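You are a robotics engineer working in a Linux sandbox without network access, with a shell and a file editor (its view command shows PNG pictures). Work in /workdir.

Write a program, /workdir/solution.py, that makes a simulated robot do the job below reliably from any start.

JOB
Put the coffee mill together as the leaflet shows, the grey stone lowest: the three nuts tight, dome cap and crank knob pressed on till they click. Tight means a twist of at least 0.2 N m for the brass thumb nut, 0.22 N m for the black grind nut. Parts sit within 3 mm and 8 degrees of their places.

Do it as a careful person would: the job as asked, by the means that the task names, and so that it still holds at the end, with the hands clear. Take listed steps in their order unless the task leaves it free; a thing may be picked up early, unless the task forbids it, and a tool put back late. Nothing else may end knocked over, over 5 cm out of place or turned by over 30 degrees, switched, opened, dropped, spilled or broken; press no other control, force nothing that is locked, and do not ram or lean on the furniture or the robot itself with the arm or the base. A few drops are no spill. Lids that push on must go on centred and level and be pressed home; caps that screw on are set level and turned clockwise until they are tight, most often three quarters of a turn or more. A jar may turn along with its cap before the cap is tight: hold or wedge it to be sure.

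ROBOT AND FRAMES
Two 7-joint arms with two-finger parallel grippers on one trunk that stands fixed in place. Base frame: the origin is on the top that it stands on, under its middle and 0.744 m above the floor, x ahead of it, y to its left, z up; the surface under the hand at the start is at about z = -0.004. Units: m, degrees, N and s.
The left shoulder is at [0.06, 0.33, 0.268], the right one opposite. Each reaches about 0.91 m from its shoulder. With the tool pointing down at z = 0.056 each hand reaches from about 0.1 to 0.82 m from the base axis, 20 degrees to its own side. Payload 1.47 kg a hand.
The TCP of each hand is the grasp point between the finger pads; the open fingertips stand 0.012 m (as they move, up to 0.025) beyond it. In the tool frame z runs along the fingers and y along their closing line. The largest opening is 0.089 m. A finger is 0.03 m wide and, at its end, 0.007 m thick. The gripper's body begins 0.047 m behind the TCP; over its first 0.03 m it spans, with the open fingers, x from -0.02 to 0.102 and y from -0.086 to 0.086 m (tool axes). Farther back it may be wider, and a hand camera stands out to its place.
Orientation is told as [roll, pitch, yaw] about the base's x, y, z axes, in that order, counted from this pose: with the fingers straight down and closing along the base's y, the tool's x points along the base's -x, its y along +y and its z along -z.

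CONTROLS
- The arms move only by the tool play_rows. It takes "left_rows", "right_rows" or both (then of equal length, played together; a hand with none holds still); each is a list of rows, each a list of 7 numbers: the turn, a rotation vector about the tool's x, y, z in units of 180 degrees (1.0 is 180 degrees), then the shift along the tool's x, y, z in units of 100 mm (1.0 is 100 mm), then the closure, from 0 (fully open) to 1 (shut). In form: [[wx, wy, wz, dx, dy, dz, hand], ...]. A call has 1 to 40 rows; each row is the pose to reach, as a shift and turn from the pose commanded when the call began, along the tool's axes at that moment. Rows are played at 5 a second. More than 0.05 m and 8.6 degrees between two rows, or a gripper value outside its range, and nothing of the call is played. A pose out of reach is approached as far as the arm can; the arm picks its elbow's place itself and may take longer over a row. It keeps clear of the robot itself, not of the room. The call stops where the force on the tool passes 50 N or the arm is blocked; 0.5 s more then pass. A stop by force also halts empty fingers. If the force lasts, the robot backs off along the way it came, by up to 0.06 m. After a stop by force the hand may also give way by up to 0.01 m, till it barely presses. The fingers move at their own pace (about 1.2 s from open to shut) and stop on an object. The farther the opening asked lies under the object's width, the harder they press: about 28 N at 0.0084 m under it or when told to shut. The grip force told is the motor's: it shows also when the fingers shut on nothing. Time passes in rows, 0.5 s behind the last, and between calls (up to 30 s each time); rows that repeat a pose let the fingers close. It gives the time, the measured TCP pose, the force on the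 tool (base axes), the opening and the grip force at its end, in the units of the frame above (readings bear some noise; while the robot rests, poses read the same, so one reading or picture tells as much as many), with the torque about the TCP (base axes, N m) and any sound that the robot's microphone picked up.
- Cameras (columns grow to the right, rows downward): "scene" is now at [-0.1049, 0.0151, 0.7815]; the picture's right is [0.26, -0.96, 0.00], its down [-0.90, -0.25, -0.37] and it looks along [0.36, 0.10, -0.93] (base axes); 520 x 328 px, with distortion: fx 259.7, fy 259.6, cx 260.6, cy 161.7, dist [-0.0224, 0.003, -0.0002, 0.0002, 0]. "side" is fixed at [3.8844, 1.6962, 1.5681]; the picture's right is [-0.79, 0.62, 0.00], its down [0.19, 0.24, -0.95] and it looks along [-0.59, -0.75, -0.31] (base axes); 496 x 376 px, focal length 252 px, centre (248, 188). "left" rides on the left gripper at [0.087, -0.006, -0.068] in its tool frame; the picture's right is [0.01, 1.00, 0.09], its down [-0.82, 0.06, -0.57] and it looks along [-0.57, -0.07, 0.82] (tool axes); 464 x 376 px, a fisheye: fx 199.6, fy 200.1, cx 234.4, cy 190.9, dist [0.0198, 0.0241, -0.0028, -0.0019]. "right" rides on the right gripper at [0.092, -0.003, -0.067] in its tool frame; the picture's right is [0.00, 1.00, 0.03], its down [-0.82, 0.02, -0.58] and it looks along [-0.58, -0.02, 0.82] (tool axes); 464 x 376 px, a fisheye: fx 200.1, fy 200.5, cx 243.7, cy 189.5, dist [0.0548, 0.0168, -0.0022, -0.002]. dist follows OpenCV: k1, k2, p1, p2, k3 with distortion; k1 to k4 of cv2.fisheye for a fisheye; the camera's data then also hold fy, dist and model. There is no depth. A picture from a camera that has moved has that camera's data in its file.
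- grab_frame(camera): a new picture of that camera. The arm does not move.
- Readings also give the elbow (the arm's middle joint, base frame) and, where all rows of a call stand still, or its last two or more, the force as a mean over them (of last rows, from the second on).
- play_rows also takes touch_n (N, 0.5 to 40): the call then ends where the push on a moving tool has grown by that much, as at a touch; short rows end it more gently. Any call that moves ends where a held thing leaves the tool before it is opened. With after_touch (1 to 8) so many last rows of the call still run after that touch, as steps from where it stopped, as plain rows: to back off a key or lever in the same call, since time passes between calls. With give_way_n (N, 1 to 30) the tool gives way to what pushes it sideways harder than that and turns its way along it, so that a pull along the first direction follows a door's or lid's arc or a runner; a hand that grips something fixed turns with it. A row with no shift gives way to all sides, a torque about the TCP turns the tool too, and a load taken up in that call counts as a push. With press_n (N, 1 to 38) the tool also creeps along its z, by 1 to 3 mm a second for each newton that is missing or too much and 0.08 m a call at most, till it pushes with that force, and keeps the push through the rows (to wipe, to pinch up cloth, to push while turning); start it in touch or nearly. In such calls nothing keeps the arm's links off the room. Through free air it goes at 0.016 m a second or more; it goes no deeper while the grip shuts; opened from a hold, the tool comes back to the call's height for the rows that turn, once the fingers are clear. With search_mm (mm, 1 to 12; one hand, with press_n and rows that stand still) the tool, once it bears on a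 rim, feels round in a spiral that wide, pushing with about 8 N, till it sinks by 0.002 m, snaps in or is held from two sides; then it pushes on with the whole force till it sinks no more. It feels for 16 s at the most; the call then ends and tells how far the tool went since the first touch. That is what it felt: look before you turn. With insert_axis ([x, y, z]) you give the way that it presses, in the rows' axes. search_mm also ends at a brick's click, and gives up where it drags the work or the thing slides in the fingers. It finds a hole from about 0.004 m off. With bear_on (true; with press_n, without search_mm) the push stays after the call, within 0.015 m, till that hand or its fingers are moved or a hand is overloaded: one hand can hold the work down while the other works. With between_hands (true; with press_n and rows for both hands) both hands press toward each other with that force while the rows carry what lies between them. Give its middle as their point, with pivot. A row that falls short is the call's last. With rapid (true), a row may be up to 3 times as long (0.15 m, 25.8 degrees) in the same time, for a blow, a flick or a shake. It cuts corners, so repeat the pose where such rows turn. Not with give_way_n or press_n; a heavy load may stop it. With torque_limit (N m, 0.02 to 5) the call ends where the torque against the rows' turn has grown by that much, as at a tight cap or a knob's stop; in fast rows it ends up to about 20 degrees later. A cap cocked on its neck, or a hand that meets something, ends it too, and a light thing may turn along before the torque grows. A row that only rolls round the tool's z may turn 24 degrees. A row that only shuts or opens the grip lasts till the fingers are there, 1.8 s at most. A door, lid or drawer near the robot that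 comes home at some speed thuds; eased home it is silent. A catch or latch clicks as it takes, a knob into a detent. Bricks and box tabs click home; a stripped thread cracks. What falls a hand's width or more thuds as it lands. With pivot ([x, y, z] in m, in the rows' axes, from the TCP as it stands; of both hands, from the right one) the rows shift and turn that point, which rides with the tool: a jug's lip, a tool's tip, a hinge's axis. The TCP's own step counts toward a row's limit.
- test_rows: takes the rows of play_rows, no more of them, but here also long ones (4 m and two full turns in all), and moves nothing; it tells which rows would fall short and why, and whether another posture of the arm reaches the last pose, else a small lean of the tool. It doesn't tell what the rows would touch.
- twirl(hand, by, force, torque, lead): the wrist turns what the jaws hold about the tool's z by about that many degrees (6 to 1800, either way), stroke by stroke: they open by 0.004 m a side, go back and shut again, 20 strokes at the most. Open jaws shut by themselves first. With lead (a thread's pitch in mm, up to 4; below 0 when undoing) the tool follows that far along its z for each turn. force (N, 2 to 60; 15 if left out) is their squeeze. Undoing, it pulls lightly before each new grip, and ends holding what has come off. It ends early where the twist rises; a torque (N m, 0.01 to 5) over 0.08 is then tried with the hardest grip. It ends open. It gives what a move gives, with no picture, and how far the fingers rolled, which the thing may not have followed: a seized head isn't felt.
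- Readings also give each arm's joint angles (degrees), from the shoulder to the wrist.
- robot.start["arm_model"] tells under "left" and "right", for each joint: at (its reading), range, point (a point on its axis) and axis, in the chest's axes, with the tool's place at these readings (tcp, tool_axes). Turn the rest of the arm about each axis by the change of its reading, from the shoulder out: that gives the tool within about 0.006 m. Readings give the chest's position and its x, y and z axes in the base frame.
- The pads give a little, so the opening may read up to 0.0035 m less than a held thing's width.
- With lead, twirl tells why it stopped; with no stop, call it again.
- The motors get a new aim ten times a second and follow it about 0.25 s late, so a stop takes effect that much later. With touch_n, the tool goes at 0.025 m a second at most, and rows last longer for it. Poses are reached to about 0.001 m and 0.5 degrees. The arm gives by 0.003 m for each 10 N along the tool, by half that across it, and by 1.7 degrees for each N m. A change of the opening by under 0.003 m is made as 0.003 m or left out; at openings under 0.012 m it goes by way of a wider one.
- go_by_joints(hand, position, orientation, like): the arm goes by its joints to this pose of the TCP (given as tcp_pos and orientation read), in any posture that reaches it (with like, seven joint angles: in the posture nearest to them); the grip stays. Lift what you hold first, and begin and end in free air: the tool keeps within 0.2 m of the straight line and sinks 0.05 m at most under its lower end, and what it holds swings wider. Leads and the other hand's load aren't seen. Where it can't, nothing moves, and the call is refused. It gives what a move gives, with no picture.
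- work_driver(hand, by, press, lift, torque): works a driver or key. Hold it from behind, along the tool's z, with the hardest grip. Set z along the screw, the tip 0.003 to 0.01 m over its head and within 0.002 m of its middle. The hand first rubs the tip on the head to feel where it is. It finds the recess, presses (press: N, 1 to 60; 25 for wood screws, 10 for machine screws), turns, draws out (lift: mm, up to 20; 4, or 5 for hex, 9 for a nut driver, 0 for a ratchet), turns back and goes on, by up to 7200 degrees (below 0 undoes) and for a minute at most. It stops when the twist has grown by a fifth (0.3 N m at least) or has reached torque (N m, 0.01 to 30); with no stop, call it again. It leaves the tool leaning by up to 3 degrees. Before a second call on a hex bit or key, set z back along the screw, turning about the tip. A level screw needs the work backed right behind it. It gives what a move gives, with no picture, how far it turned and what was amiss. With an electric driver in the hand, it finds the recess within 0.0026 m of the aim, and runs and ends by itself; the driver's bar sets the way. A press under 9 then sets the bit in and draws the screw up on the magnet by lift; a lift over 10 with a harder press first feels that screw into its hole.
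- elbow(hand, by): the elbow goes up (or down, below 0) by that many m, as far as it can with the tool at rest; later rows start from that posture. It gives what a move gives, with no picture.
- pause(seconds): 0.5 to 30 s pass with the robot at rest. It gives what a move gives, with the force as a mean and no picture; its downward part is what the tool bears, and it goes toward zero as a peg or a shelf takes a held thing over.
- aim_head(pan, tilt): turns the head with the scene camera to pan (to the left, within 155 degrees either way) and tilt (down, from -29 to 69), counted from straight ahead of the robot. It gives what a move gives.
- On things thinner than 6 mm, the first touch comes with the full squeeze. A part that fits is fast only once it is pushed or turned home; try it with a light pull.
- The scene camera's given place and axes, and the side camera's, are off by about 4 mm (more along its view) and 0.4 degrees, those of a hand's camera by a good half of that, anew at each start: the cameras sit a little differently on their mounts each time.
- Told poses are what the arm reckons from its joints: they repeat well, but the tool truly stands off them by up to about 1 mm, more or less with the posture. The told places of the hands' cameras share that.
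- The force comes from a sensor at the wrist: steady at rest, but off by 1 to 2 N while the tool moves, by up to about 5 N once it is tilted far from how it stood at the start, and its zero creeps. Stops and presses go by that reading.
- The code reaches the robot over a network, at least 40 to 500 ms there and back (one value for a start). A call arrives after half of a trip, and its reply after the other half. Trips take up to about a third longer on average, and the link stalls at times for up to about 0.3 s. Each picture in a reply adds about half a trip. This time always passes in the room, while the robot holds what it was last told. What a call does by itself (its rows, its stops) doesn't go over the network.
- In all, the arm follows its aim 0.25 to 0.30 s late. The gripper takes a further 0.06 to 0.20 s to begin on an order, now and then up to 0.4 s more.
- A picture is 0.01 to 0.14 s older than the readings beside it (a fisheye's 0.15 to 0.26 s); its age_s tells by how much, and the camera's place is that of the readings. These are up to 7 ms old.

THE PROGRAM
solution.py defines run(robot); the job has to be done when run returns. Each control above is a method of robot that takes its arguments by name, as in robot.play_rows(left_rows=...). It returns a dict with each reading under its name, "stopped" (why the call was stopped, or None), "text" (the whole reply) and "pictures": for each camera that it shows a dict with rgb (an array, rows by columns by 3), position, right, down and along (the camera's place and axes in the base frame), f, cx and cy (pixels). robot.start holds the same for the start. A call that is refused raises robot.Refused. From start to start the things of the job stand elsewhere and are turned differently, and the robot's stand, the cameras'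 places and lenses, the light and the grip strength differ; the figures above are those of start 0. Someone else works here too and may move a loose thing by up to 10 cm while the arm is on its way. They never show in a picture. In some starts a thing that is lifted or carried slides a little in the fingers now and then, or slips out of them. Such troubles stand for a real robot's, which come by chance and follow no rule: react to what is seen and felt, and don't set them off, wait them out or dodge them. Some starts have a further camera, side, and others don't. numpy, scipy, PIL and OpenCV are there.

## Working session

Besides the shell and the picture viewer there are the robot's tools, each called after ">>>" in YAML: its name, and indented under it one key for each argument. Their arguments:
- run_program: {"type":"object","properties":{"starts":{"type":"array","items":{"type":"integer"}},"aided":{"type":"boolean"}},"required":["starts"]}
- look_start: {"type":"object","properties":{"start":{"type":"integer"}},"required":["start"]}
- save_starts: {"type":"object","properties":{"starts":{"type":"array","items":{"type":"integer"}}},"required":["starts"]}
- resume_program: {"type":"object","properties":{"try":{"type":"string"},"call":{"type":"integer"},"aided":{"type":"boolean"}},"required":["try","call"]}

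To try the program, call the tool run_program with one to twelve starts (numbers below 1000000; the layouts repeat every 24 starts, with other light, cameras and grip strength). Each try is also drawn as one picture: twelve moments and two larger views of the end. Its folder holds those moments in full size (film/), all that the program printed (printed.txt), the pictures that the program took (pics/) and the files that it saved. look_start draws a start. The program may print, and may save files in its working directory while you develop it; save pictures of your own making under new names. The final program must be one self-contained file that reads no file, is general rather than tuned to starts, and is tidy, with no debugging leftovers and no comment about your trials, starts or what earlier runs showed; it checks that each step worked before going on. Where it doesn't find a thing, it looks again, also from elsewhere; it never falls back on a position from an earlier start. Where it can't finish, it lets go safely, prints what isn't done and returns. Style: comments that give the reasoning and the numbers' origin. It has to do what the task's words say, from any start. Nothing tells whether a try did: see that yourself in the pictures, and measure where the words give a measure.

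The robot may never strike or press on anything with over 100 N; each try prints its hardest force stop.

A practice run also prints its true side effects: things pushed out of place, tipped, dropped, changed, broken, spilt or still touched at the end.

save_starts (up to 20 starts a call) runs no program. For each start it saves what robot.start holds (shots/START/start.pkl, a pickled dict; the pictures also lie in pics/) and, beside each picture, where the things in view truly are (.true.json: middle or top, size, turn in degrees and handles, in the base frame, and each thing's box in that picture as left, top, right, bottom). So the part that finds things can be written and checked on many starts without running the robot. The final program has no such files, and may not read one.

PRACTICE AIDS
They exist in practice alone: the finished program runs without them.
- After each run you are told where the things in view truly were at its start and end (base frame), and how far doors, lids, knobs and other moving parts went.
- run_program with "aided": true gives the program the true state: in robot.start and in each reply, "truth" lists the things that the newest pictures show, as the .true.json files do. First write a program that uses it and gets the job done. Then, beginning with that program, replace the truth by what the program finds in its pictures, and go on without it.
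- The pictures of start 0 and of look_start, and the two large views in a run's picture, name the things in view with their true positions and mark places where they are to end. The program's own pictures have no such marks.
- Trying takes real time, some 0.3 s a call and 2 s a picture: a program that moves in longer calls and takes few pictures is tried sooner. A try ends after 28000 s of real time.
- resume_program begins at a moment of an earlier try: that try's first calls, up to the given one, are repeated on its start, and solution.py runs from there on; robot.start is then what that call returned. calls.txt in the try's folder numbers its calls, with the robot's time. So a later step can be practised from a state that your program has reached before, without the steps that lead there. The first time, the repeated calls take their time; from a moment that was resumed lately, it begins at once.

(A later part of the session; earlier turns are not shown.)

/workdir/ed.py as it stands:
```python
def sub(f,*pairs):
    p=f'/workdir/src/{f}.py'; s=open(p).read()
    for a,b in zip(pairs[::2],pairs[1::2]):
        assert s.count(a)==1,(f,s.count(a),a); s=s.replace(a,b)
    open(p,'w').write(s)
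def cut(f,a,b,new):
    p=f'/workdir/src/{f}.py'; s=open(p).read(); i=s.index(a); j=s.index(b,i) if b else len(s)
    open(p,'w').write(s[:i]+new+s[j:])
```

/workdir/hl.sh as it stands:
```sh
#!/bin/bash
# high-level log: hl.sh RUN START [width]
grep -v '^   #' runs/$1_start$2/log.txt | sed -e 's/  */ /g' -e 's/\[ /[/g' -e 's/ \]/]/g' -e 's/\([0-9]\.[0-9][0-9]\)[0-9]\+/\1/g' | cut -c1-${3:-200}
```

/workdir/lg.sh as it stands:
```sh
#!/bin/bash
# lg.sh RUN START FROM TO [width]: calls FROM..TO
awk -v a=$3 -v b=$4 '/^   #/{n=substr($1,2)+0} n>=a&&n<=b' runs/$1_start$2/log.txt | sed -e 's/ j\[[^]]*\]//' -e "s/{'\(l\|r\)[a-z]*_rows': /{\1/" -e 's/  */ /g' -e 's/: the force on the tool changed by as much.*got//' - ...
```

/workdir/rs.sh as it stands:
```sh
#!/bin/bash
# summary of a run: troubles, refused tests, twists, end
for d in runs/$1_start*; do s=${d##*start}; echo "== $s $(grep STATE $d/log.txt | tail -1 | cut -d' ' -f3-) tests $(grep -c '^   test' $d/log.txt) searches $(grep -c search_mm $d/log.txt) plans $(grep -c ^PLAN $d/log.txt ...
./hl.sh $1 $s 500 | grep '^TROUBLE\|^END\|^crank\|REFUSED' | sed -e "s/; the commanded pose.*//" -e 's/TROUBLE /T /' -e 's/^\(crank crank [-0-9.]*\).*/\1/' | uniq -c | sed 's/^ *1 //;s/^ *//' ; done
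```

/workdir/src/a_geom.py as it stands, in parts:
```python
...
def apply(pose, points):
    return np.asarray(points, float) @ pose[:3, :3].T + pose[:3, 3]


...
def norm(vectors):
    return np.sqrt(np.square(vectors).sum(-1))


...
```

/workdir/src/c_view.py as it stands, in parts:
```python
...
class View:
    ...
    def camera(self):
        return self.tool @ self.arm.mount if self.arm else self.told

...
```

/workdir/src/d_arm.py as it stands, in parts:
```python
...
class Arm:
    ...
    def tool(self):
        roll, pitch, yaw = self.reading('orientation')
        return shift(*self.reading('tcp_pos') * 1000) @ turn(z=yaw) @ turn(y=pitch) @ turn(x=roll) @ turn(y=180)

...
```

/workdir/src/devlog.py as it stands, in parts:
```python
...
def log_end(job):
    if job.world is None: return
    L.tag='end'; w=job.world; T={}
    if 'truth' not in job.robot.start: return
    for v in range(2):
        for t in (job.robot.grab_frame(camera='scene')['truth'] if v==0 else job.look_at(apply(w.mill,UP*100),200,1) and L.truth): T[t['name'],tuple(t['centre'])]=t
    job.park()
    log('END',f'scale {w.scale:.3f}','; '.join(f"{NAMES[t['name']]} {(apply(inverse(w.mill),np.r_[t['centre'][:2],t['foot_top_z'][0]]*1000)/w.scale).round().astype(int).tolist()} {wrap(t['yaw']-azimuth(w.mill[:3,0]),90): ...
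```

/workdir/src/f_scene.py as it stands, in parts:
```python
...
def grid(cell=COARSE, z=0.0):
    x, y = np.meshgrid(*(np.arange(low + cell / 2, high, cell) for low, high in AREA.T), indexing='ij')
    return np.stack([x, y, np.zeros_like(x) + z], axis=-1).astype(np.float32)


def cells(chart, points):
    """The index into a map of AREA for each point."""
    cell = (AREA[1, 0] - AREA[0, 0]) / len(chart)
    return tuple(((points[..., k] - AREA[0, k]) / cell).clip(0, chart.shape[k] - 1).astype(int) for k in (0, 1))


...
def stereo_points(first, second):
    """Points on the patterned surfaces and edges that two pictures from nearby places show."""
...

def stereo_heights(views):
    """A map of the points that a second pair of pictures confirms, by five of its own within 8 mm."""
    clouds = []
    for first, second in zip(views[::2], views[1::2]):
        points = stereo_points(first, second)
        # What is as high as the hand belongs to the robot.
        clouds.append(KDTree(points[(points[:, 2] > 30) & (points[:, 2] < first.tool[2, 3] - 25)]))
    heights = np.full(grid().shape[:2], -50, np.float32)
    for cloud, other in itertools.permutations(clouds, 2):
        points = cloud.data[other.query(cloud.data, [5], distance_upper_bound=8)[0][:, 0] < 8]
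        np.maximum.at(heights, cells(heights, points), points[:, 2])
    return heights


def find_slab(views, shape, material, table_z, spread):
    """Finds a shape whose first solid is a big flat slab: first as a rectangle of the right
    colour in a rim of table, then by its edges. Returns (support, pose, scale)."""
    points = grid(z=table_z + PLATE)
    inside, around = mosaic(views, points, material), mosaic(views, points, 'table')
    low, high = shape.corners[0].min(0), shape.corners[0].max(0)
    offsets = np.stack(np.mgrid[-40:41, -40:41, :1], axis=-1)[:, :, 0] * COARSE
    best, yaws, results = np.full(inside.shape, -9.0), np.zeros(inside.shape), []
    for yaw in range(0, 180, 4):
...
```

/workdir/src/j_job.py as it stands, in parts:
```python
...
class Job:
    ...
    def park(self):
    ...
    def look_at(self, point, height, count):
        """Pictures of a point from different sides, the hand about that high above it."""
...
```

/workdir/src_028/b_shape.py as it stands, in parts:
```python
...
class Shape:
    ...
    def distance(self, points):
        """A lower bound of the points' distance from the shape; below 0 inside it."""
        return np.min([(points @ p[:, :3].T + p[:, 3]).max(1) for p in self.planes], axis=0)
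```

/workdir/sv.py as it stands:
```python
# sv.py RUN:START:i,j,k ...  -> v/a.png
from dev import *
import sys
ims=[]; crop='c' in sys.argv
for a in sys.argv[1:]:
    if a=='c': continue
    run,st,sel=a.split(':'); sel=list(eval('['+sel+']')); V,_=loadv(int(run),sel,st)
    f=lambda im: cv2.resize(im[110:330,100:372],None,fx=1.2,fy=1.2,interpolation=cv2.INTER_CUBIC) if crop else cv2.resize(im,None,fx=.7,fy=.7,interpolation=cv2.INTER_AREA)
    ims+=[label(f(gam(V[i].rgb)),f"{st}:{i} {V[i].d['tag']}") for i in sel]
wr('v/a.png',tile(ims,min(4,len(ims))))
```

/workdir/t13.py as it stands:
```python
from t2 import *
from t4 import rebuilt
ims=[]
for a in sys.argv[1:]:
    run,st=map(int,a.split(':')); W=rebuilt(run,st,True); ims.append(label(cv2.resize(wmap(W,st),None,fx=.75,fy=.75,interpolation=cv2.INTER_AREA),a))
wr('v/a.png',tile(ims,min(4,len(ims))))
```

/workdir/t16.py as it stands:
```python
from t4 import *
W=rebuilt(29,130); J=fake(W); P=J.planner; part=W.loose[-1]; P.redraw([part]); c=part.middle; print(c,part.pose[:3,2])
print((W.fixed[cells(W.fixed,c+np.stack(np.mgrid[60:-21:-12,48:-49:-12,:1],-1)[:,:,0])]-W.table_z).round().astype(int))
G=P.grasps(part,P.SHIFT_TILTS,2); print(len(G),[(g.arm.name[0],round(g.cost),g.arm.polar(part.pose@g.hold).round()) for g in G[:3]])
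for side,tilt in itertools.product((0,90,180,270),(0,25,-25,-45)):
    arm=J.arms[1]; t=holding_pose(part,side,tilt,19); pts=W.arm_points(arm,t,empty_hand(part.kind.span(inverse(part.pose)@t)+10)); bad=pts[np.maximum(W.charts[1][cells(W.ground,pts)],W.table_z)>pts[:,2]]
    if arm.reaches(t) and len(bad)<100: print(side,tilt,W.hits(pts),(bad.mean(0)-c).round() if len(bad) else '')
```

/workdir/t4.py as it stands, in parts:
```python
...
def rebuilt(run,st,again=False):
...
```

View /workdir/v/a.png

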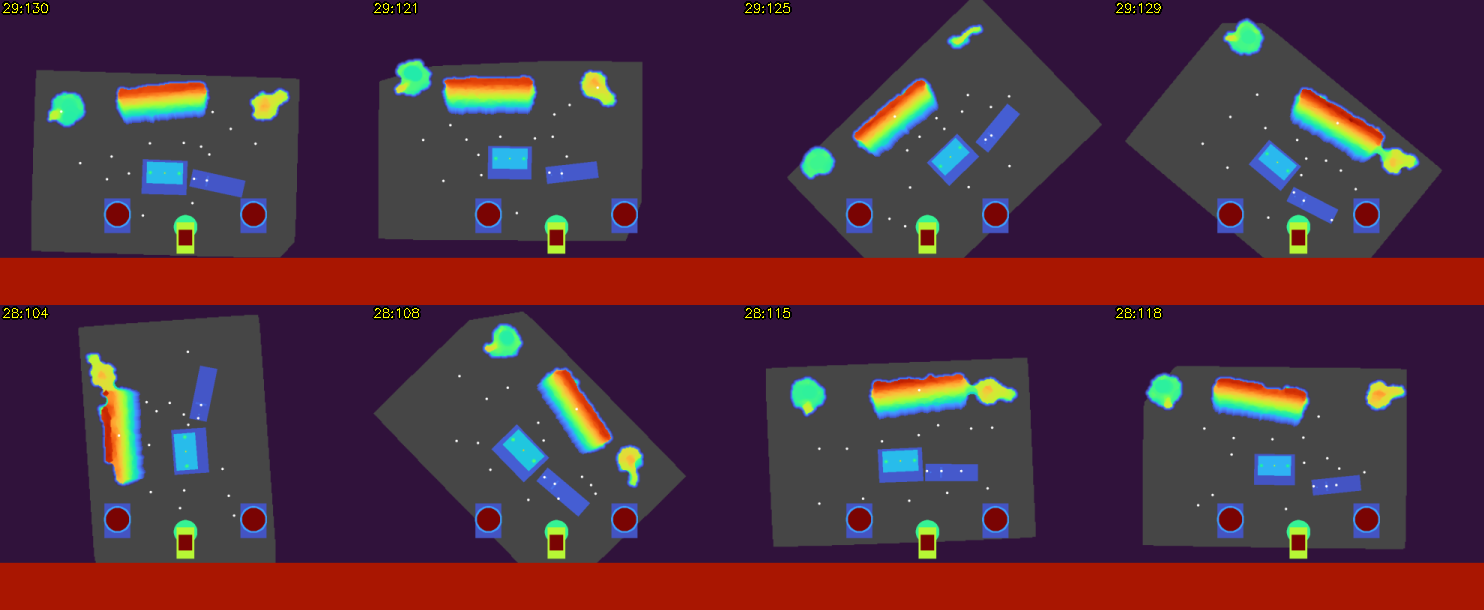

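```bash
cd /workdir && python - <<'E'
from ed import *
cut('f_scene','def stereo_heights','def find_slab','''def stereo_heights(views):
    """A map of the points that a second pair of pictures confirms, by five of its own close by."""
    clouds = []
    for first, second in zip(views[::2], views[1::2]):
        points = stereo_points(first, second)
        points = points[(points[:, 2] > 30) & (points[:, 2] < first.tool[2, 3] - 25)]  # higher up is only the robot
        # A third of a pixel makes 8 mm at 450 mm, and more with the square of the distance.
        clouds.append((KDTree(points), 8 * np.maximum(norm(points - first.camera[:3, 3]) / 450, 1) ** 2))
    heights = np.full(grid().shape[:2], -50, np.float32)
    for (cloud, error), (other, _) in itertools.permutations(clouds, 2):
        points = cloud.data[other.query(cloud.data, [5], distance_upper_bound=20)[0][:, 0] < error]
        np.maximum.at(heights, cells(heights, points), points[:, 2])
    return heights


''')
sub('devlog',"""    for v in range(2):
        for t in (job.robot.grab_frame(camera='scene')['truth'] if v==0 else job.look_at(apply(w.mill,UP*100),200,1) and L.truth): T[t['name'],tuple(t['centre'])]=t
    job.park()
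""","""    for t in job.robot.grab_frame(camera='scene')['truth']: T[t['name'],tuple(t['centre'])]=t
""")
E
python t13.py 29:130 29:125; python t16.py | sed -n 9p; python -c "
from t4 import *
W=rebuilt(29,125); g=grid(FINE); m=(g[...,0]>800)&(W.others>60); print(m.sum()*4)"
```

```text
14 [('r', 5, array([  21.,  533.,   27., -107.,   15.])), ('r', 5, array([  21.,  533.,   27., -107.,   15.])), ('r', 5, array([  21.,  532.,   26., -107.,   25.]))]
7360
```

>>> run_program:
  starts: [144,145,146,149,150,153,154,155]
  aided: true

```text
start 144: the program ran to its end; ended at 1998 s after 1490 calls; force stops 0; side effects: none; picture: runs/031_start144/film.png
truly, at the start (base frame, m): grounds drawer middle [0.03, 0.137, 0.014], turned -44.0 degrees; grey bed stone middle [-0.015, -0.097, 0.005], turned 36.0 degrees; white runner stone middle [0.15, 0.463, 0.005], turned -73.0 degrees; square drive sleeve middle [0.235, 0.304, 0.046], turned 166.0 degrees; stone casing middle [0.107, -0.01, 0.015], turned 44.0 degrees; copper hopper middle [0.268, -0.067, 0.015], turned -117.0 degrees; feed worm middle [0.376, -0.14, 0.022], turned -53.0 degrees; mill crank middle [0.123, -0.184, 0.007], turned -41.0 degrees; thrust washer middle [0.256, 0.373, 0.015], turned 87.0 degrees; red spacer middle [0.41, 0.212, 0.003], turned 33.0 degrees; brass thumb nut middle [0.485, 0.557, 0.004], turned 91.0 degrees; brass thumb nut middle [0.335, 0.452, 0.004], turned 96.0 degrees; black grind nut middle [0.22, -0.278, 0.003], turned -83.0 degrees; dome cap middle [0.09, 0.219, 0.005], turned 165.0 degrees; crank knob middle [0.323, 0.198, 0.01], turned -141.0 degrees
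truly, at the end (base frame, m): grounds drawer middle [0.21, 0.149, 0.022], turned 86.0 degrees; white runner stone middle [0.187, 0.151, 0.085], turned 87.0 degrees; stone casing middle [0.187, 0.15, 0.079], turned 14.0 degrees; copper hopper middle [0.187, 0.15, 0.117], turned -94.0 degrees; feed worm middle [0.187, 0.151, 0.119], turned 84.0 degrees; mill crank middle [0.191, 0.175, 0.155], turned 82.0 degrees; thrust washer middle [0.187, 0.151, 0.16], turned 80.0 degrees; red spacer middle [0.187, 0.151, 0.168], turned -55.0 degrees; brass thumb nut middle [0.182, 0.079, 0.109], turned -9.0 degrees; brass thumb nut middle [0.193, 0.222, 0.109], turned -88.0 degrees; black grind nut middle [0.187, 0.151, 0.181], turned 168.0 degrees; dome cap middle [0.187, 0.151, 0.199], turned 30.0 degrees; crank knob middle [0.198, 0.229, 0.169], turned -68.0 degrees; coffee pot middle [-0.169, 0.704, 0.092], turned 105.0 degrees; nail brush middle [-0.241, -0.77, 0.012], turned 111.0 degrees

start 145: the program ran to its end; ended at 2132 s after 1148 calls; force stops 0; side effects: none; picture: runs/031_start145/film.png
truly, at the start (base frame, m): grounds drawer middle [0.222, 0.549, 0.012], turned 35.0 degrees; grey bed stone middle [0.436, 0.273, 0.004], turned 40.0 degrees; white runner stone middle [0.348, 0.378, 0.004], turned 18.0 degrees; square drive sleeve middle [0.262, 0.034, 0.042], turned 46.0 degrees; stone casing middle [0.251, 0.365, 0.014], turned -24.0 degrees; copper hopper middle [0.42, 0.647, 0.014], turned 141.0 degrees; feed worm middle [0.422, 0.437, 0.02], turned 65.0 degrees; mill crank middle [0.436, 0.019, 0.006], turned 113.0 degrees; thrust washer middle [0.259, -0.025, 0.013], turned -73.0 degrees; red spacer middle [0.429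, 0.105, 0.002], turned -103.0 degrees; brass thumb nut middle [0.59, -0.064, 0.003], turned -156.0 degrees; brass thumb nut middle [0.066, 0.193, 0.003], turned 170.0 degrees; black grind nut middle [0.492, 0.515, 0.002], turned -135.0 degrees; dome cap middle [0.34, -0.05, 0.004], turned -3.0 degrees; crank knob middle [0.545, 0.01, 0.009], turned -96.0 degrees; coffee pot middle [0.674, -0.199, 0.09], turned -137.0 degrees
truly, at the end (base frame, m): grounds drawer middle [0.309, 0.227, 0.02], turned -91.0 degrees; grey bed stone middle [0.33, 0.227, 0.063], turned -90.0 degrees; white runner stone middle [0.33, 0.227, 0.079], turned 2.0 degrees; stone casing middle [0.331, 0.227, 0.073], turned -174.0 degrees; copper hopper middle [0.331, 0.227, 0.109], turned 90.0 degrees; feed worm middle [0.33, 0.226, 0.111], turned -89.0 degrees; mill crank middle [0.33, 0.204, 0.145], turned -90.0 degrees; brass thumb nut middle [0.331, 0.295, 0.102], turned 81.0 degrees; brass thumb nut middle [0.33, 0.16, 0.102], turned -3.0 degrees; black grind nut middle [0.331, 0.227, 0.169], turned -3.0 degrees; dome cap middle [0.331, 0.227, 0.186], turned -3.0 degrees; crank knob middle [0.33, 0.153, 0.158], turned 27.0 degrees

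start 146: the program ran to its end; ended at 1483 s after 1148 calls; force stops 0; side effects: none; picture: runs/031_start146/film.png
truly, at the start (base frame, m): grounds drawer middle [0.432, 0.369, 0.014], turned 53.0 degrees; grey bed stone middle [0.284, 0.393, 0.005], turned 10.0 degrees; white runner stone middle [0.188, 0.327, 0.005], turned 119.0 degrees; square drive sleeve middle [0.285, 0.066, 0.047], turned 41.0 degrees; stone casing middle [0.195, 0.246, 0.016], turned -146.0 degrees; copper hopper middle [0.56, 0.514, 0.016], turned -101.0 degrees; feed worm middle [0.201, 0.552, 0.022], turned -180.0 degrees; mill crank middle [0.405, -0.069, 0.008], turned 170.0 degrees; thrust washer middle [0.262, 0.006, 0.015], turned -119.0 degrees; red spacer middle [0.348, 0.048, 0.003], turned -135.0 degrees; brass thumb nut middle [0.104, -0.098, 0.005], turned -24.0 degrees; brass thumb nut middle [0.196, 0.145, 0.005], turned 85.0 degrees; black grind nut middle [0.441, 0.127, 0.004], turned 161.0 degrees; dome cap middle [0.503, 0.133, 0.005], turned 104.0 degrees; crank knob middle [0.481, -0.181, 0.01], turned -177.0 degrees; parts board middle [0.256, -0.045, 0.011], turned -97.0 degrees
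truly, at the end (base frame, m): grounds drawer middle [0.325, 0.224, 0.023], turned -97.0 degrees; stone casing middle [0.35, 0.22, 0.081], turned 154.0 degrees; copper hopper middle [0.35, 0.22, 0.12], turned -97.0 degrees; feed worm middle [0.349, 0.221, 0.122], turned 174.0 degrees; mill crank middle [0.346, 0.196, 0.159], turned -97.0 degrees; brass thumb nut middle [0.341, 0.148, 0.112], turned -138.0 degrees; brass thumb nut middle [0.357, 0.294, 0.112], turned -142.0 degrees; black grind nut middle [0.349, 0.221, 0.186], turned -50.0 degrees; dome cap middle [0.349, 0.221, 0.205], turned 44.0 degrees; crank knob middle [0.339, 0.141, 0.173], turned 85.0 degrees

start 149: the program ran to its end; ended at 1643 s after 1279 calls; force stops 0; side effects: none; picture: runs/031_start149/film.png
truly, at the start (base frame, m): grounds drawer middle [0.475, -0.081, 0.014], turned -157.0 degrees; grey bed stone middle [0.371, 0.098, 0.006], turned 161.0 degrees; white runner stone middle [0.038, 0.184, 0.006], turned 49.0 degrees; square drive sleeve middle [0.423, -0.281, 0.043], turned -8.0 degrees; stone casing middle [0.193, -0.2, 0.015], turned -147.0 degrees; copper hopper middle [0.191, 0.085, 0.015], turned -99.0 degrees; feed worm middle [0.003, 0.109, 0.021], turned -47.0 degrees; mill crank middle [0.58, -0.307, 0.008], turned 148.0 degrees; thrust washer middle [0.442, -0.309, 0.015], turned -40.0 degrees; brass thumb nut middle [0.527, -0.044, 0.005], turned -122.0 degrees; brass thumb nut middle [0.632, -0.396, 0.005], turned 157.0 degrees; black grind nut middle [0.294, -0.397, 0.004], turned 136.0 degrees; dome cap middle [0.437, 0.039, 0.006], turned 119.0 degrees; crank knob middle [0.638, -0.196, 0.01], turned 84.0 degrees; parts board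 middle [0.479, -0.339, 0.011], turned -40.0 degrees; leaflet middle [0.535, 0.158, 0.121], turned -50.0 degrees
truly, at the end (base frame, m): grounds drawer middle [0.324, -0.125, 0.022], turned -46.0 degrees; stone casing middle [0.34, -0.11, 0.073], turned -85.0 degrees; copper hopper middle [0.339, -0.11, 0.108], turned -46.0 degrees; feed worm middle [0.34, -0.111, 0.11], turned -41.0 degrees; mill crank middle [0.357, -0.125, 0.143], turned -41.0 degrees; brass thumb nut middle [0.293, -0.063, 0.101], turned 120.0 degrees; brass thumb nut middle [0.385, -0.158, 0.101], turned -31.0 degrees; black grind nut middle [0.339, -0.11, 0.167], turned -42.0 degrees; dome cap middle [0.339, -0.11, 0.183], turned -103.0 degrees; crank knob middle [0.394, -0.157, 0.156], turned -168.0 degrees; corner post middle [-0.345, 0.733, 0.061], turned 44.0 degrees; corner post middle [-0.382, 0.771, 0.061], turned 44.0 degrees

start 150: the program ran to its end; ended at 1389 s after 1097 calls; force stops 0; side effects: none; picture: runs/031_start150/film.png
truly, at the start (base frame, m): grounds drawer middle [0.451, 0.281, 0.007], turned -146.0 degrees; grey bed stone middle [0.358, 0.625, -0.001], turned 63.0 degrees; white runner stone middle [0.272, 0.534, -0.001], turned -140.0 degrees; square drive sleeve middle [0.206, 0.129, 0.036], turned 125.0 degrees; stone casing middle [0.431, 0.108, 0.009], turned 85.0 degrees; copper hopper middle [0.48, 0.438, 0.009], turned -109.0 degrees; feed worm middle [0.416, 0.506, 0.014], turned 17.0 degrees; mill crank middle [0.574, -0.126, 0.001], turned 37.0 degrees; thrust washer middle [0.201, 0.06, 0.008], turned 121.0 degrees; red spacer middle [0.406, 0.051, -0.003], turned 133.0 degrees; brass thumb nut middle [0.307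, -0.178, -0.001], turned 83.0 degrees; brass thumb nut middle [0.342, 0.008, -0.001], turned -58.0 degrees; black grind nut middle [0.358, -0.185, -0.002], turned -56.0 degrees; dome cap middle [0.363, 0.055, -0.001], turned -75.0 degrees; crank knob middle [0.344, -0.05, 0.004], turned 48.0 degrees; parts board middle [0.218, 0.016, 0.004], turned -75.0 degrees
truly, at the end (base frame, m): grounds drawer middle [0.326, 0.218, 0.015], turned -95.0 degrees; stone casing middle [0.346, 0.216, 0.066], turned 70.0 degrees; copper hopper middle [0.347, 0.217, 0.1], turned -95.0 degrees; feed worm middle [0.347, 0.216, 0.102], turned -89.0 degrees; mill crank middle [0.346, 0.193, 0.134], turned -91.0 degrees; brass thumb nut middle [0.341, 0.152, 0.093], turned -173.0 degrees; brass thumb nut middle [0.352, 0.281, 0.093], turned 124.0 degrees; black grind nut middle [0.346, 0.216, 0.158], turned 111.0 degrees; dome cap middle [0.346, 0.216, 0.174], turned -163.0 degrees; crank knob middle [0.346, 0.144, 0.147], turned 134.0 degrees

start 153: the program ran to its end; ended at 2179 s after 1255 calls; force stops 0; side effects: none; picture: runs/031_start153/film.png
truly, at the start (base frame, m): grounds drawer middle [0.286, 0.344, 0.013], turned -108.0 degrees; grey bed stone middle [0.479, 0.16, 0.005], turned -151.0 degrees; white runner stone middle [0.403, 0.464, 0.005], turned 18.0 degrees; square drive sleeve middle [0.166, 0.023, 0.042], turned 166.0 degrees; stone casing middle [0.532, 0.331, 0.015], turned 46.0 degrees; copper hopper middle [0.641, 0.2, 0.015], turned -46.0 degrees; feed worm middle [0.42, 0.006, 0.02], turned 79.0 degrees; mill crank middle [0.183, -0.277, 0.007], turned -68.0 degrees; thrust washer middle [0.126, -0.025, 0.014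], turned -117.0 degrees; red spacer middle [0.033, -0.162, 0.011], turned -52.0 degrees; brass thumb nut middle [0.331, -0.038, 0.005], turned -166.0 degrees; brass thumb nut middle [0.251, -0.013, 0.005], turned -105.0 degrees; black grind nut middle [0.045, 0.146, 0.004], turned -129.0 degrees; dome cap middle [0.272, -0.206, 0.005], turned 175.0 degrees; crank knob middle [0.32, -0.133, 0.01], turned 77.0 degrees; leaflet middle [0.502, -0.189, 0.129], turned -120.0 degrees
truly, at the end (base frame, m): grounds drawer middle [0.297, 0.116, 0.021], turned -130.0 degrees; stone casing middle [0.313, 0.102, 0.072], turned -93.0 degrees; copper hopper middle [0.313, 0.101, 0.107], turned 50.0 degrees; feed worm middle [0.313, 0.103, 0.108], turned 143.0 degrees; mill crank middle [0.299, 0.084, 0.141], turned -127.0 degrees; brass thumb nut middle [0.355, 0.153, 0.1], turned -148.0 degrees; brass thumb nut middle [0.271, 0.052, 0.1], turned 164.0 degrees; black grind nut middle [0.313, 0.102, 0.165], turned -52.0 degrees; dome cap middle [0.313, 0.102, 0.181], turned 86.0 degrees; crank knob middle [0.129, -0.376, 0.009], turned 43.0 degrees
Stopped at the knob: no hand can bring it to its place. Not done: knob.

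start 154: the program ran to its end; ended at 1450 s after 1003 calls; force stops 0; side effects: none; picture: runs/031_start154/film.png
truly, at the start (base frame, m): grounds drawer middle [0.055, 0.207, 0.011], turned 36.0 degrees; grey bed stone middle [0.258, 0.275, 0.002], turned 133.0 degrees; white runner stone middle [0.309, 0.51, 0.002], turned 76.0 degrees; square drive sleeve middle [0.233, -0.042, 0.042], turned 10.0 degrees; stone casing middle [0.23, 0.38, 0.012], turned -144.0 degrees; copper hopper middle [0.405, 0.172, 0.012], turned -101.0 degrees; feed worm middle [0.34, 0.359, 0.018], turned -23.0 degrees; mill crank middle [0.407, 0.009, 0.005], turned 9.0 degrees; thrust washer middle [0.225, -0.103, 0.012], turned 81.0 degrees; red spacer middle [0.115, -0.034, 0.0], turned -174.0 degrees; brass thumb nut middle [0.403, -0.34, 0.001], turned 95.0 degrees; brass thumb nut middle [0.475, -0.219, 0.001], turned 23.0 degrees; black grind nut middle [0.389, -0.076, 0.0], turned 74.0 degrees; dome cap middle [0.351, -0.115, 0.002], turned -2.0 degrees; crank knob middle [0.557, -0.132, 0.007], turned 94.0 degrees; coffee pot middle [0.595, -0.407, 0.088], turned -59.0 degrees
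truly, at the end (base frame, m): grounds drawer middle [0.239, 0.102, 0.019], turned -92.0 degrees; stone casing middle [0.261, 0.102, 0.074], turned -159.0 degrees; copper hopper middle [0.262, 0.101, 0.111], turned -92.0 degrees; feed worm middle [0.262, 0.101, 0.113], turned 178.0 degrees; mill crank middle [0.26, 0.077, 0.148], turned -93.0 degrees; thrust washer middle [0.262, 0.101, 0.153], turned 72.0 degrees; red spacer middle [0.261, 0.101, 0.161], turned -170.0 degrees; brass thumb nut middle [0.264, 0.171, 0.104], turned 88.0 degrees; brass thumb nut middle [0.259, 0.031, 0.104], turned -156.0 degrees; black grind nut middle [0.261, 0.101, 0.174], turned 104.0 degrees; dome cap middle [0.261, 0.101, 0.191], turned 27.0 degrees; crank knob middle [0.257, 0.024, 0.162], turned -147.0 degrees

start 155: the program ran to its end; ended at 1507 s after 1124 calls; force stops 0; side effects: none; picture: runs/031_start155/film.png
truly, at the start (base frame, m): grounds drawer middle [0.188, 0.326, 0.014], turned 83.0 degrees; grey bed stone middle [0.341, 0.675, 0.005], turned -108.0 degrees; white runner stone middle [0.18, 0.573, 0.005], turned 84.0 degrees; square drive sleeve middle [0.325, 0.049, 0.046], turned 42.0 degrees; stone casing middle [0.519, 0.158, 0.016], turned 163.0 degrees; copper hopper middle [0.518, 0.591, 0.016], turned -115.0 degrees; feed worm middle [0.382, 0.429, 0.022], turned -81.0 degrees; mill crank middle [0.548, -0.134, 0.008], turned -49.0 degrees; thrust washer middle [0.317, -0.016, 0.015], turned 65.0 degrees; red spacer middle [0.427, 0.003, 0.003], turned 105.0 degrees; brass thumb nut middle [0.112, -0.063, 0.005], turned -43.0 degrees; brass thumb nut middle [0.35, -0.275, 0.005], turned -85.0 degrees; black grind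 nut middle [0.455, -0.186, 0.004], turned -134.0 degrees; dome cap middle [0.2, -0.107, 0.005], turned 145.0 degrees; crank knob middle [0.398, -0.096, 0.011], turned -73.0 degrees; coffee pot middle [0.679, -0.338, 0.089], turned -66.0 degrees
truly, at the end (base frame, m): grounds drawer middle [0.327, 0.194, 0.023], turned -94.0 degrees; grey bed stone middle [0.351, 0.192, 0.069], turned 85.0 degrees; white runner stone middle [0.35, 0.192, 0.086], turned -2.0 degrees; square drive sleeve middle [0.35, 0.192, 0.118], turned 84.0 degrees; stone casing middle [0.351, 0.192, 0.079], turned -137.0 degrees; copper hopper middle [0.351, 0.192, 0.118], turned -94.0 degrees; feed worm middle [0.351, 0.192, 0.119], turned -96.0 degrees; mill crank middle [0.346, 0.168, 0.156], turned -99.0 degrees; thrust washer middle [0.35, 0.192, 0.161], turned -37.0 degrees; red spacer middle [0.35, 0.192, 0.169], turned 47.0 degrees; brass thumb nut middle [0.345, 0.121, 0.11], turned -69.0 degrees; brass thumb nut middle [0.356, 0.264, 0.11], turned -174.0 degrees; black grind nut middle [0.35, 0.192, 0.182], turned -89.0 degrees; dome cap middle [0.35, 0.192, 0.199], turned -5.0 degrees; crank knob middle [0.338, 0.114, 0.17], turned -154.0 degrees
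```

```bash
cd /workdir && rm -rf src_028 && cp -r src src_031; ./rs.sh 031 | grep -v '^END' | cut -c1-150; ./hl.sh 031 153 170 | awk '/mounted 14/{f=1} f' | grep -v '^ test' | head -70
```

```text
== 144 1484 mounted 15 t1988.7 r2614 cpu133 tests 16 searches 4 plans 23
T put sleeve Trouble('there is no clear way')
T put thumb nut Trouble('there is no clear way')
crank crank -2.92
== 145 1142 mounted 15 t2119.4 r2571 cpu126 tests 3 searches 5 plans 20
T pick hopper Trouble('stopped in row 3 (left hand): the held thing left the tool
crank crank -0.12
T pick knob Moved('it lies otherwise')
== 146 1142 mounted 15 t1474.7 r2068 cpu124 tests 7 searches 4 plans 21
crank crank -1.00
T pick knob Moved('it lies otherwise')
== 149 1274 mounted 15 t1636.8 r2124 cpu123 tests 0 searches 7 plans 22
T set casing Trouble('stopped (left hand): the held thing left the tool
T pick drawer Moved('it is no longer there')
T put drawer Trouble('it does not go into its slot')
T put thumb nut Trouble('stopped (right hand): the held thing left the tool
T pick thumb nut Moved('it lies otherwise')
crank crank 4.85
== 150 1092 mounted 15 t1382.1 r1851 cpu105 tests 0 searches 5 plans 18
T pick grind nut Moved('it is no longer there')
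crank crank 3.34
== 153 1018 mounted 14 t1780.1 r2309 cpu116 tests 4 searches 4 plans 17
crank crank 3.22
T put knob Trouble('stopped (left hand): the held thing left the tool
5 T confirm knob Trouble('no hand can bring it to its place')
== 154 997 mounted 15 t1439.0 r1959 cpu126 tests 0 searches 3 plans 16
crank crank -1.95
== 155 1118 mounted 15 t1498.3 r2102 cpu111 tests 1 searches 5 plans 18
T put drawer Trouble('stopped (right hand): the held thing left the tool
crank crank -5.10
STATE call 1018 mounted 14 t1780.1 r2309 cpu116
crank crank 3.22 [312. 102. 142.] err[-0.18 -0.21 0.58] yaw 1 lean 0/0
PLAN knob left [218.78 105.91] 2.2 [-61.54 538.57 28.12 -41.35 25.] [-69.2 500.96 28.81 84.2 -53.]
close knob 0.39 [319. -132. 9.] err[-0.68 0.84 -1.04] yaw -180 lean 78/78
final knob 0.58 [319. -132. 9.] err[-0.5 1.16 -1.04] yaw 180 lean 78/78
gripped knob w-0.1
inhand knob 0.67 [0. 0. 0. 0.] 0.67 [2.06 -3.07 -3.13 -0.] 0.72
arrived knob w-0.1 err[-1.4 -0.07 1.19] yaw 180 lean 0/0 | was err[-1.4 -0.07 1.19] yaw 180 lean 0/0
PLAN knob left mount 0.4 [-67.31 502.92 41.14 67.31 0.] [-53.93 354.72 179.94 -36.07 -0.]
close knob 0.46 [253. -134. 15.] err[-1.4 -0.05 -0.74] yaw 165 lean 0/0
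final knob 0.67 [252. -134. 15.] err[-1.52 -0.15 -0.74] yaw -180 lean 0/0
gripped knob w-0.5
TROUBLE put knob Trouble('stopped (left hand): the held thing left the tool; the commanded pose is now the measured one')
guess knob 0.18 [203. 72. 17.] err[73.83 448.07 7.65] yaw -70 lean 78/76
close knob 0.10 [203. 79. 17.] err[73.98 454.89 7.65] yaw -171 lean 78/76
guess knob 0.21 [233. 65. 67.] err[103.99 441.29 57.6] yaw -76 lean 78/76
close knob 0.07 [241. 77. 73.] err[111.52 452.75 63.89] yaw -43 lean 0/76
guess knob 0.16 [242. 125. 17.] err[112.7 500.66 7.65] yaw -85 lean 78/76
close knob 0.13 [239. 112. 17.] err[110.31 488.11 7.65] yaw -82 lean 78/76
guess knob 0.24 [128. -376. 9.] err[-0.65 0.03 -0.04] yaw -119 lean 78/76
close knob 0.27 [129. -376. 9.] err[0.14 -0.22 -0.04] yaw -121 lean 78/76
TROUBLE confirm knob Trouble('no hand can bring it to its place')
TROUBLE confirm knob Trouble('no hand can bring it to its place')
TROUBLE confirm knob Trouble('no hand can bring it to its place')
TROUBLE confirm knob Trouble('no hand can bring it to its place')
TROUBLE confirm knob Trouble('no hand can bring it to its place')
END scale 0.96 drawer [-1, -22, 8] -0; casing [-1, 1, 60] 37; hopper [0, 1, 96] -0; worm [-1, 0, 92] 3; crank [23, 1, 139] 3; washer [-1, 0, 154] 40; spacer [-1, 1, 156] 
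```

```bash
cd /workdir && ./hl.sh 031 144 215 | grep -B3 -A1 '^noway' | cut -c1-215; ./hl.sh 031 149 170 | grep -B7 'into its slot'; n=$(grep -B1 'into its slot' runs/031_start149/log.txt | head -1 | sed 's/ *#\([0-9]*\).*/\1/'); ./lg.sh 031 149 $((n-14)) $n 125 | grep '#'; grep -h '^twists\|^press\|^drawer short' runs/031*/log.txt | python -c "
import sys,re
for l in sys.stdin:
    if l[0]=='t':
        v=[float(x) for x in re.findall(r'-?\d+\.\d*',l.split(']')[0])]; print(f'{len(v)}:{max(v or [0]):.2f}',end=' ')
    elif 'snap' in l: w=l.split(); print(f'P{w[1]}/{float(w[2]):.1f}',end=' ')
    elif l[0]=='d': print('\nD',l.split()[2][:4],end=' ')
"
```

```text
 test right [75.14 497.7 298.54 15.08 0.] 10 right hand would fall short: row 3, 4, 5, 6, 7, 8, 9, 10 (row 3: the arm would meet the other arm; short by 0.00 m and 0.0 degrees; another posture of the arm reaches the
 test right [75.14 497.7 298.54 15.08 0.] 18 right hand would fall short: row 3, 4, 5, 6, 7, 8, 9, 10, 11, 12, 13, 14, 15, 16, 17, 18 (row 3: the arm would meet the other arm; short by 0.02 m and 0.0 degrees; anothe
 test right [75.14 497.7 298.54 15.08 0.] 23 right hand would fall short: row 3, 4, 5, 6, 7, 8, 9, 10, 11, 12, 13, 14, 15, 16, 17, 18, 19, 20, 21, 22, 23 (row 3: the arm would meet the other arm; short by 0.00 m and
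noway right [74.56 658.91 120.04 -92.81 -0.] [75.14 497.7 298.54 15.08 0.] 11
TROUBLE put sleeve Trouble('there is no clear way')
--
 test right [76.47 568.47 160.91 13.71 -0.1] 13 right hand would fall short: row 11 (row 11: the arm would meet the other arm; short by 0.01 m and 3.0 degrees; another posture of the arm reaches the last pose)
 test right [76.47 568.47 160.91 13.71 -0.1] 14 right hand would fall short: row 12 (row 12: the arm would meet the other arm; short by 0.02 m and 0.0 degrees; another posture of the arm reaches the last pose)
 test right [76.47 568.47 160.91 13.71 -0.1] 14 right hand would fall short: row 12 (row 12: the arm would meet the other arm; short by 0.02 m and 0.0 degrees; another posture of the arm reaches the last pose)
noway right [52.36 292.02 56.52 97.64 0.] [76.47 568.47 160.91 13.71 -0.1] 12
TROUBLE put thumb nut Trouble('there is no clear way')
close drawer 0.72 [453. -29. 13.] err[-0.37 -0.1 -0.51] yaw -0 lean 0/0
PLAN drawer left mount 2.2 [-41.23 506.99 31.15 155.85 0.] [-69.93 558.65 39.87 -65.93 0.]
close drawer 0.62 [452. -30. 13.] err[-0.63 -0.86 -0.51] yaw -1 lean 0/0
final drawer 0.77 [453. -30. 13.] err[-0.35 -0.94 -0.51] yaw -1 lean 0/0
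gripped drawer w-0.3
inhand drawer 0.63 [-0.42 -0.57 0.11 0.26] 0.74 [-0.09 -0.86 0.21 0.26] 0.74
arrived drawer w-0.3 err[-0.2 -0.25 -0.18] yaw 0 lean 0/0 | was err[0.22 -0.21 0.35] yaw 0 lean 0/0
TROUBLE put drawer Trouble('it does not go into its slot')
 #402 view 69 left put drawer
 #403 t474.7 {l1} p[251.5 -195. 54.9] o[0.1 0. 44.1] w54.1 g27.7 F[-0.4 -0.1 -0.6] T[0.02 -0.06 -0.01] 
 #404 t476.8 {l7, touch_n: 3} p[251.4 -195.4 38.9] o[0. -0.1 44.1] w54.1 g27.8 F[-0.6 -0.1 0.3] T[0.04 -0.11 0.] stopped in r
 #405 t477.8 {l2} p[251.3 -194.7 39.6] o[0.1 0. 44.] w54.1 g27.3 F[-0.1 -0.1 -0.7] T[0.01 -0.01 -0.01] 
 #406 t479.7 {l18, touch_n: 6} p[258.1 -188. 40.7] o[0.1 0. 44.] w54.1 g26.9 F[-0.8 -0.5 -0.3] T[0.03 -0.05 -0.01] stopped in
 #407 t480.6 {l1} p[252.8 -195.8 40.6] o[0.1 -0.1 44.1] w54.1 g27.1 F[-0.4 -0.3 -0.8] T[0.06 -0.06 0.] 
 #408 t482.7 {l18, touch_n: 6} p[259.1 -188.4 40.1] o[0. 0.3 43.3] w54.1 g27.6 F[-0.9 0.1 -0.5] T[-0.08 -0.08 -0.02] stopped 
 #409 t483.7 {l2} p[250.1 -193.7 39.3] o[-0.3 -0.1 43.7] w54.1 g27.3 F[-0.5 0.1 -0.5] T[-0.01 -0.07 -0.01] 
 #410 t485.7 {l18, touch_n: 6} p[257.1 -186.7 40.3] o[-0.1 0.2 43.7] w54.1 g27.3 F[-0.8 -0.4 -0.3] T[0.02 -0.06 0.01] stopped
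 #411 t486.7 {l2} p[253.2 -197. 40.] o[-0.1 0.2 43.6] w54.1 g27.2 F[-0.5 0.1 -0.7] T[0. -0.07 -0.01] 
 #412 t488.6 {l18, touch_n: 6} p[260.2 -189.5 40.1] o[-0.2 0. 43.4] w54.1 g27.5 F[-0.7 -0.4 -0.4] T[-0.01 -0.06 -0.02] stoppe
 #413 t489.6 {l2} p[249. -192.7 39.8] o[0.2 -0.3 43.9] w54.1 g27.4 F[-0.4 -0.4 -0.4] T[0.07 -0.06 0.] 
 #414 t491.6 {l18, touch_n: 6} p[255.8 -185.5 40.8] o[0. 0. 43.9] w54.1 g27.5 F[-0.7 -0.2 -0.7] T[0. -0.04 0.01] stopped in r
 #415 t492.7 {l2} p[250.6 -194.3 39.7] o[0. 0. 43.8] w54.1 g28.0 F[-0.3 0.2 -0.5] T[-0.03 -0.04 -0.01] 

D 0.52 3:0.42 5:0.33 11:0.42 9:0.22 25:0.45 P18/2.3 P18/1.4 
D -0.1 3:0.43 4:0.41 22:0.42 P24/2.4 P18/1.5 
D 0.13 2:0.53 3:0.51 20:0.21 10:0.33 P24/2.7 P18/1.5 
D 0.34 3:0.40 4:0.27 3:0.39 7:0.38 P30/2.1 P12/1.2 
D -0.2 5:0.37 9:0.41 10:0.35 P24/2.5 P18/1.1 
D 0.11 3:0.37 13:0.34 12:0.34 P24/2.3 
D 0.09 15:0.42 5:0.30 4:0.42 24:0.38 P18/2.3 P18/1.4 
D 0.30 3:0.45 6:0.37 26:0.23 14:0.41 P24/2.2 P12/1.6 
```

```bash
cd /workdir && n=$(grep -n 'view.*put drawer' runs/031_start149/log.txt | tail -1 | sed 's/.*#\([0-9]*\).*/\1/'); ./lg.sh 031 149 406 406 330; ./lg.sh 031 149 $n $((n+9)) 135; for s in 144 145 146 150 153 154 155; do awk '/view.*put drawer/{n=0} /touch_n.: 6/{n++} /^drawer short/{print n}' runs/031_start$s/log.txt; done | xargs; python sv.py 31:149:69
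```

```text
 #406 t479.7 {l18, touch_n: 6} p[258.1 -188. 40.7] o[0.1 0. 44.] w54.1 g26.9 F[-0.8 -0.5 -0.3] T[0.03 -0.05 -0.01] stopped in row 6
 #446 view 73 left put drawer
inhand drawer 0.49 [-0.52 0.33 3.1 0.08] 0.74 [-0.79 0.74 3.89 0.09] 0.75
arrived drawer w-0.3 err[-0.5 0.26 -0.12] yaw 0 lean 3/4 | was err[-0.04 0.28 -1.41] yaw 0 lean 0/4
 #447 t533.0 {l1} p[250.3 -196.4 56.] o[-0.2 -3.2 44.1] w54.1 g27.2 F[-0.9 -0.1 -0.3] T[0. -0.12 0.] 
 #448 t534.9 {l7, touch_n: 3} p[251.2 -195.6 40.] o[-0.1 -3.3 44.2] w54.1 g27.8 F[-0.6 -0.1 0.4] T[0.06 -0.09 0.] stopped in row 7
 #449 t535.9 {l2} p[250. -195.7 40.9] o[-0.2 -3.2 44.2] w54.1 g27.3 F[-0.6 -0.1 -0.6] T[0.01 -0.08 0.] 
 #450 t540.1 {l18, touch_n: 6} p[288.1 -159. 41.2] o[-0.1 -3.2 44.2] w54.1 g27.4 F[-0.7 -0.1 -1.3] T[0.02 -0.04 0.] 
 #451 t541.4 {l1} p[288.1 -159.1 41.2] o[-0.1 -3.2 44.2] w64.6 g0.0 F[-0.6 -0.1 -0.1] T[0.03 -0.09 0.] 
 #452 t542.6 {l3} p[247.3 -198.5 40.7] o[-0.1 -3.2 44.2] w64.6 g0.1 F[-0.6 0.1 -0.1] T[-0.02 -0.1 -0.01] 
 #455 t543.8 {l2} p[247. -198.7 68.3] o[-0.1 -3.2 44.2] w64.6 g0.1 F[-0.3 0.2 -0.2] T[-0.02 -0.06 -0.01] 
1 1 1 1 1 1 1
```

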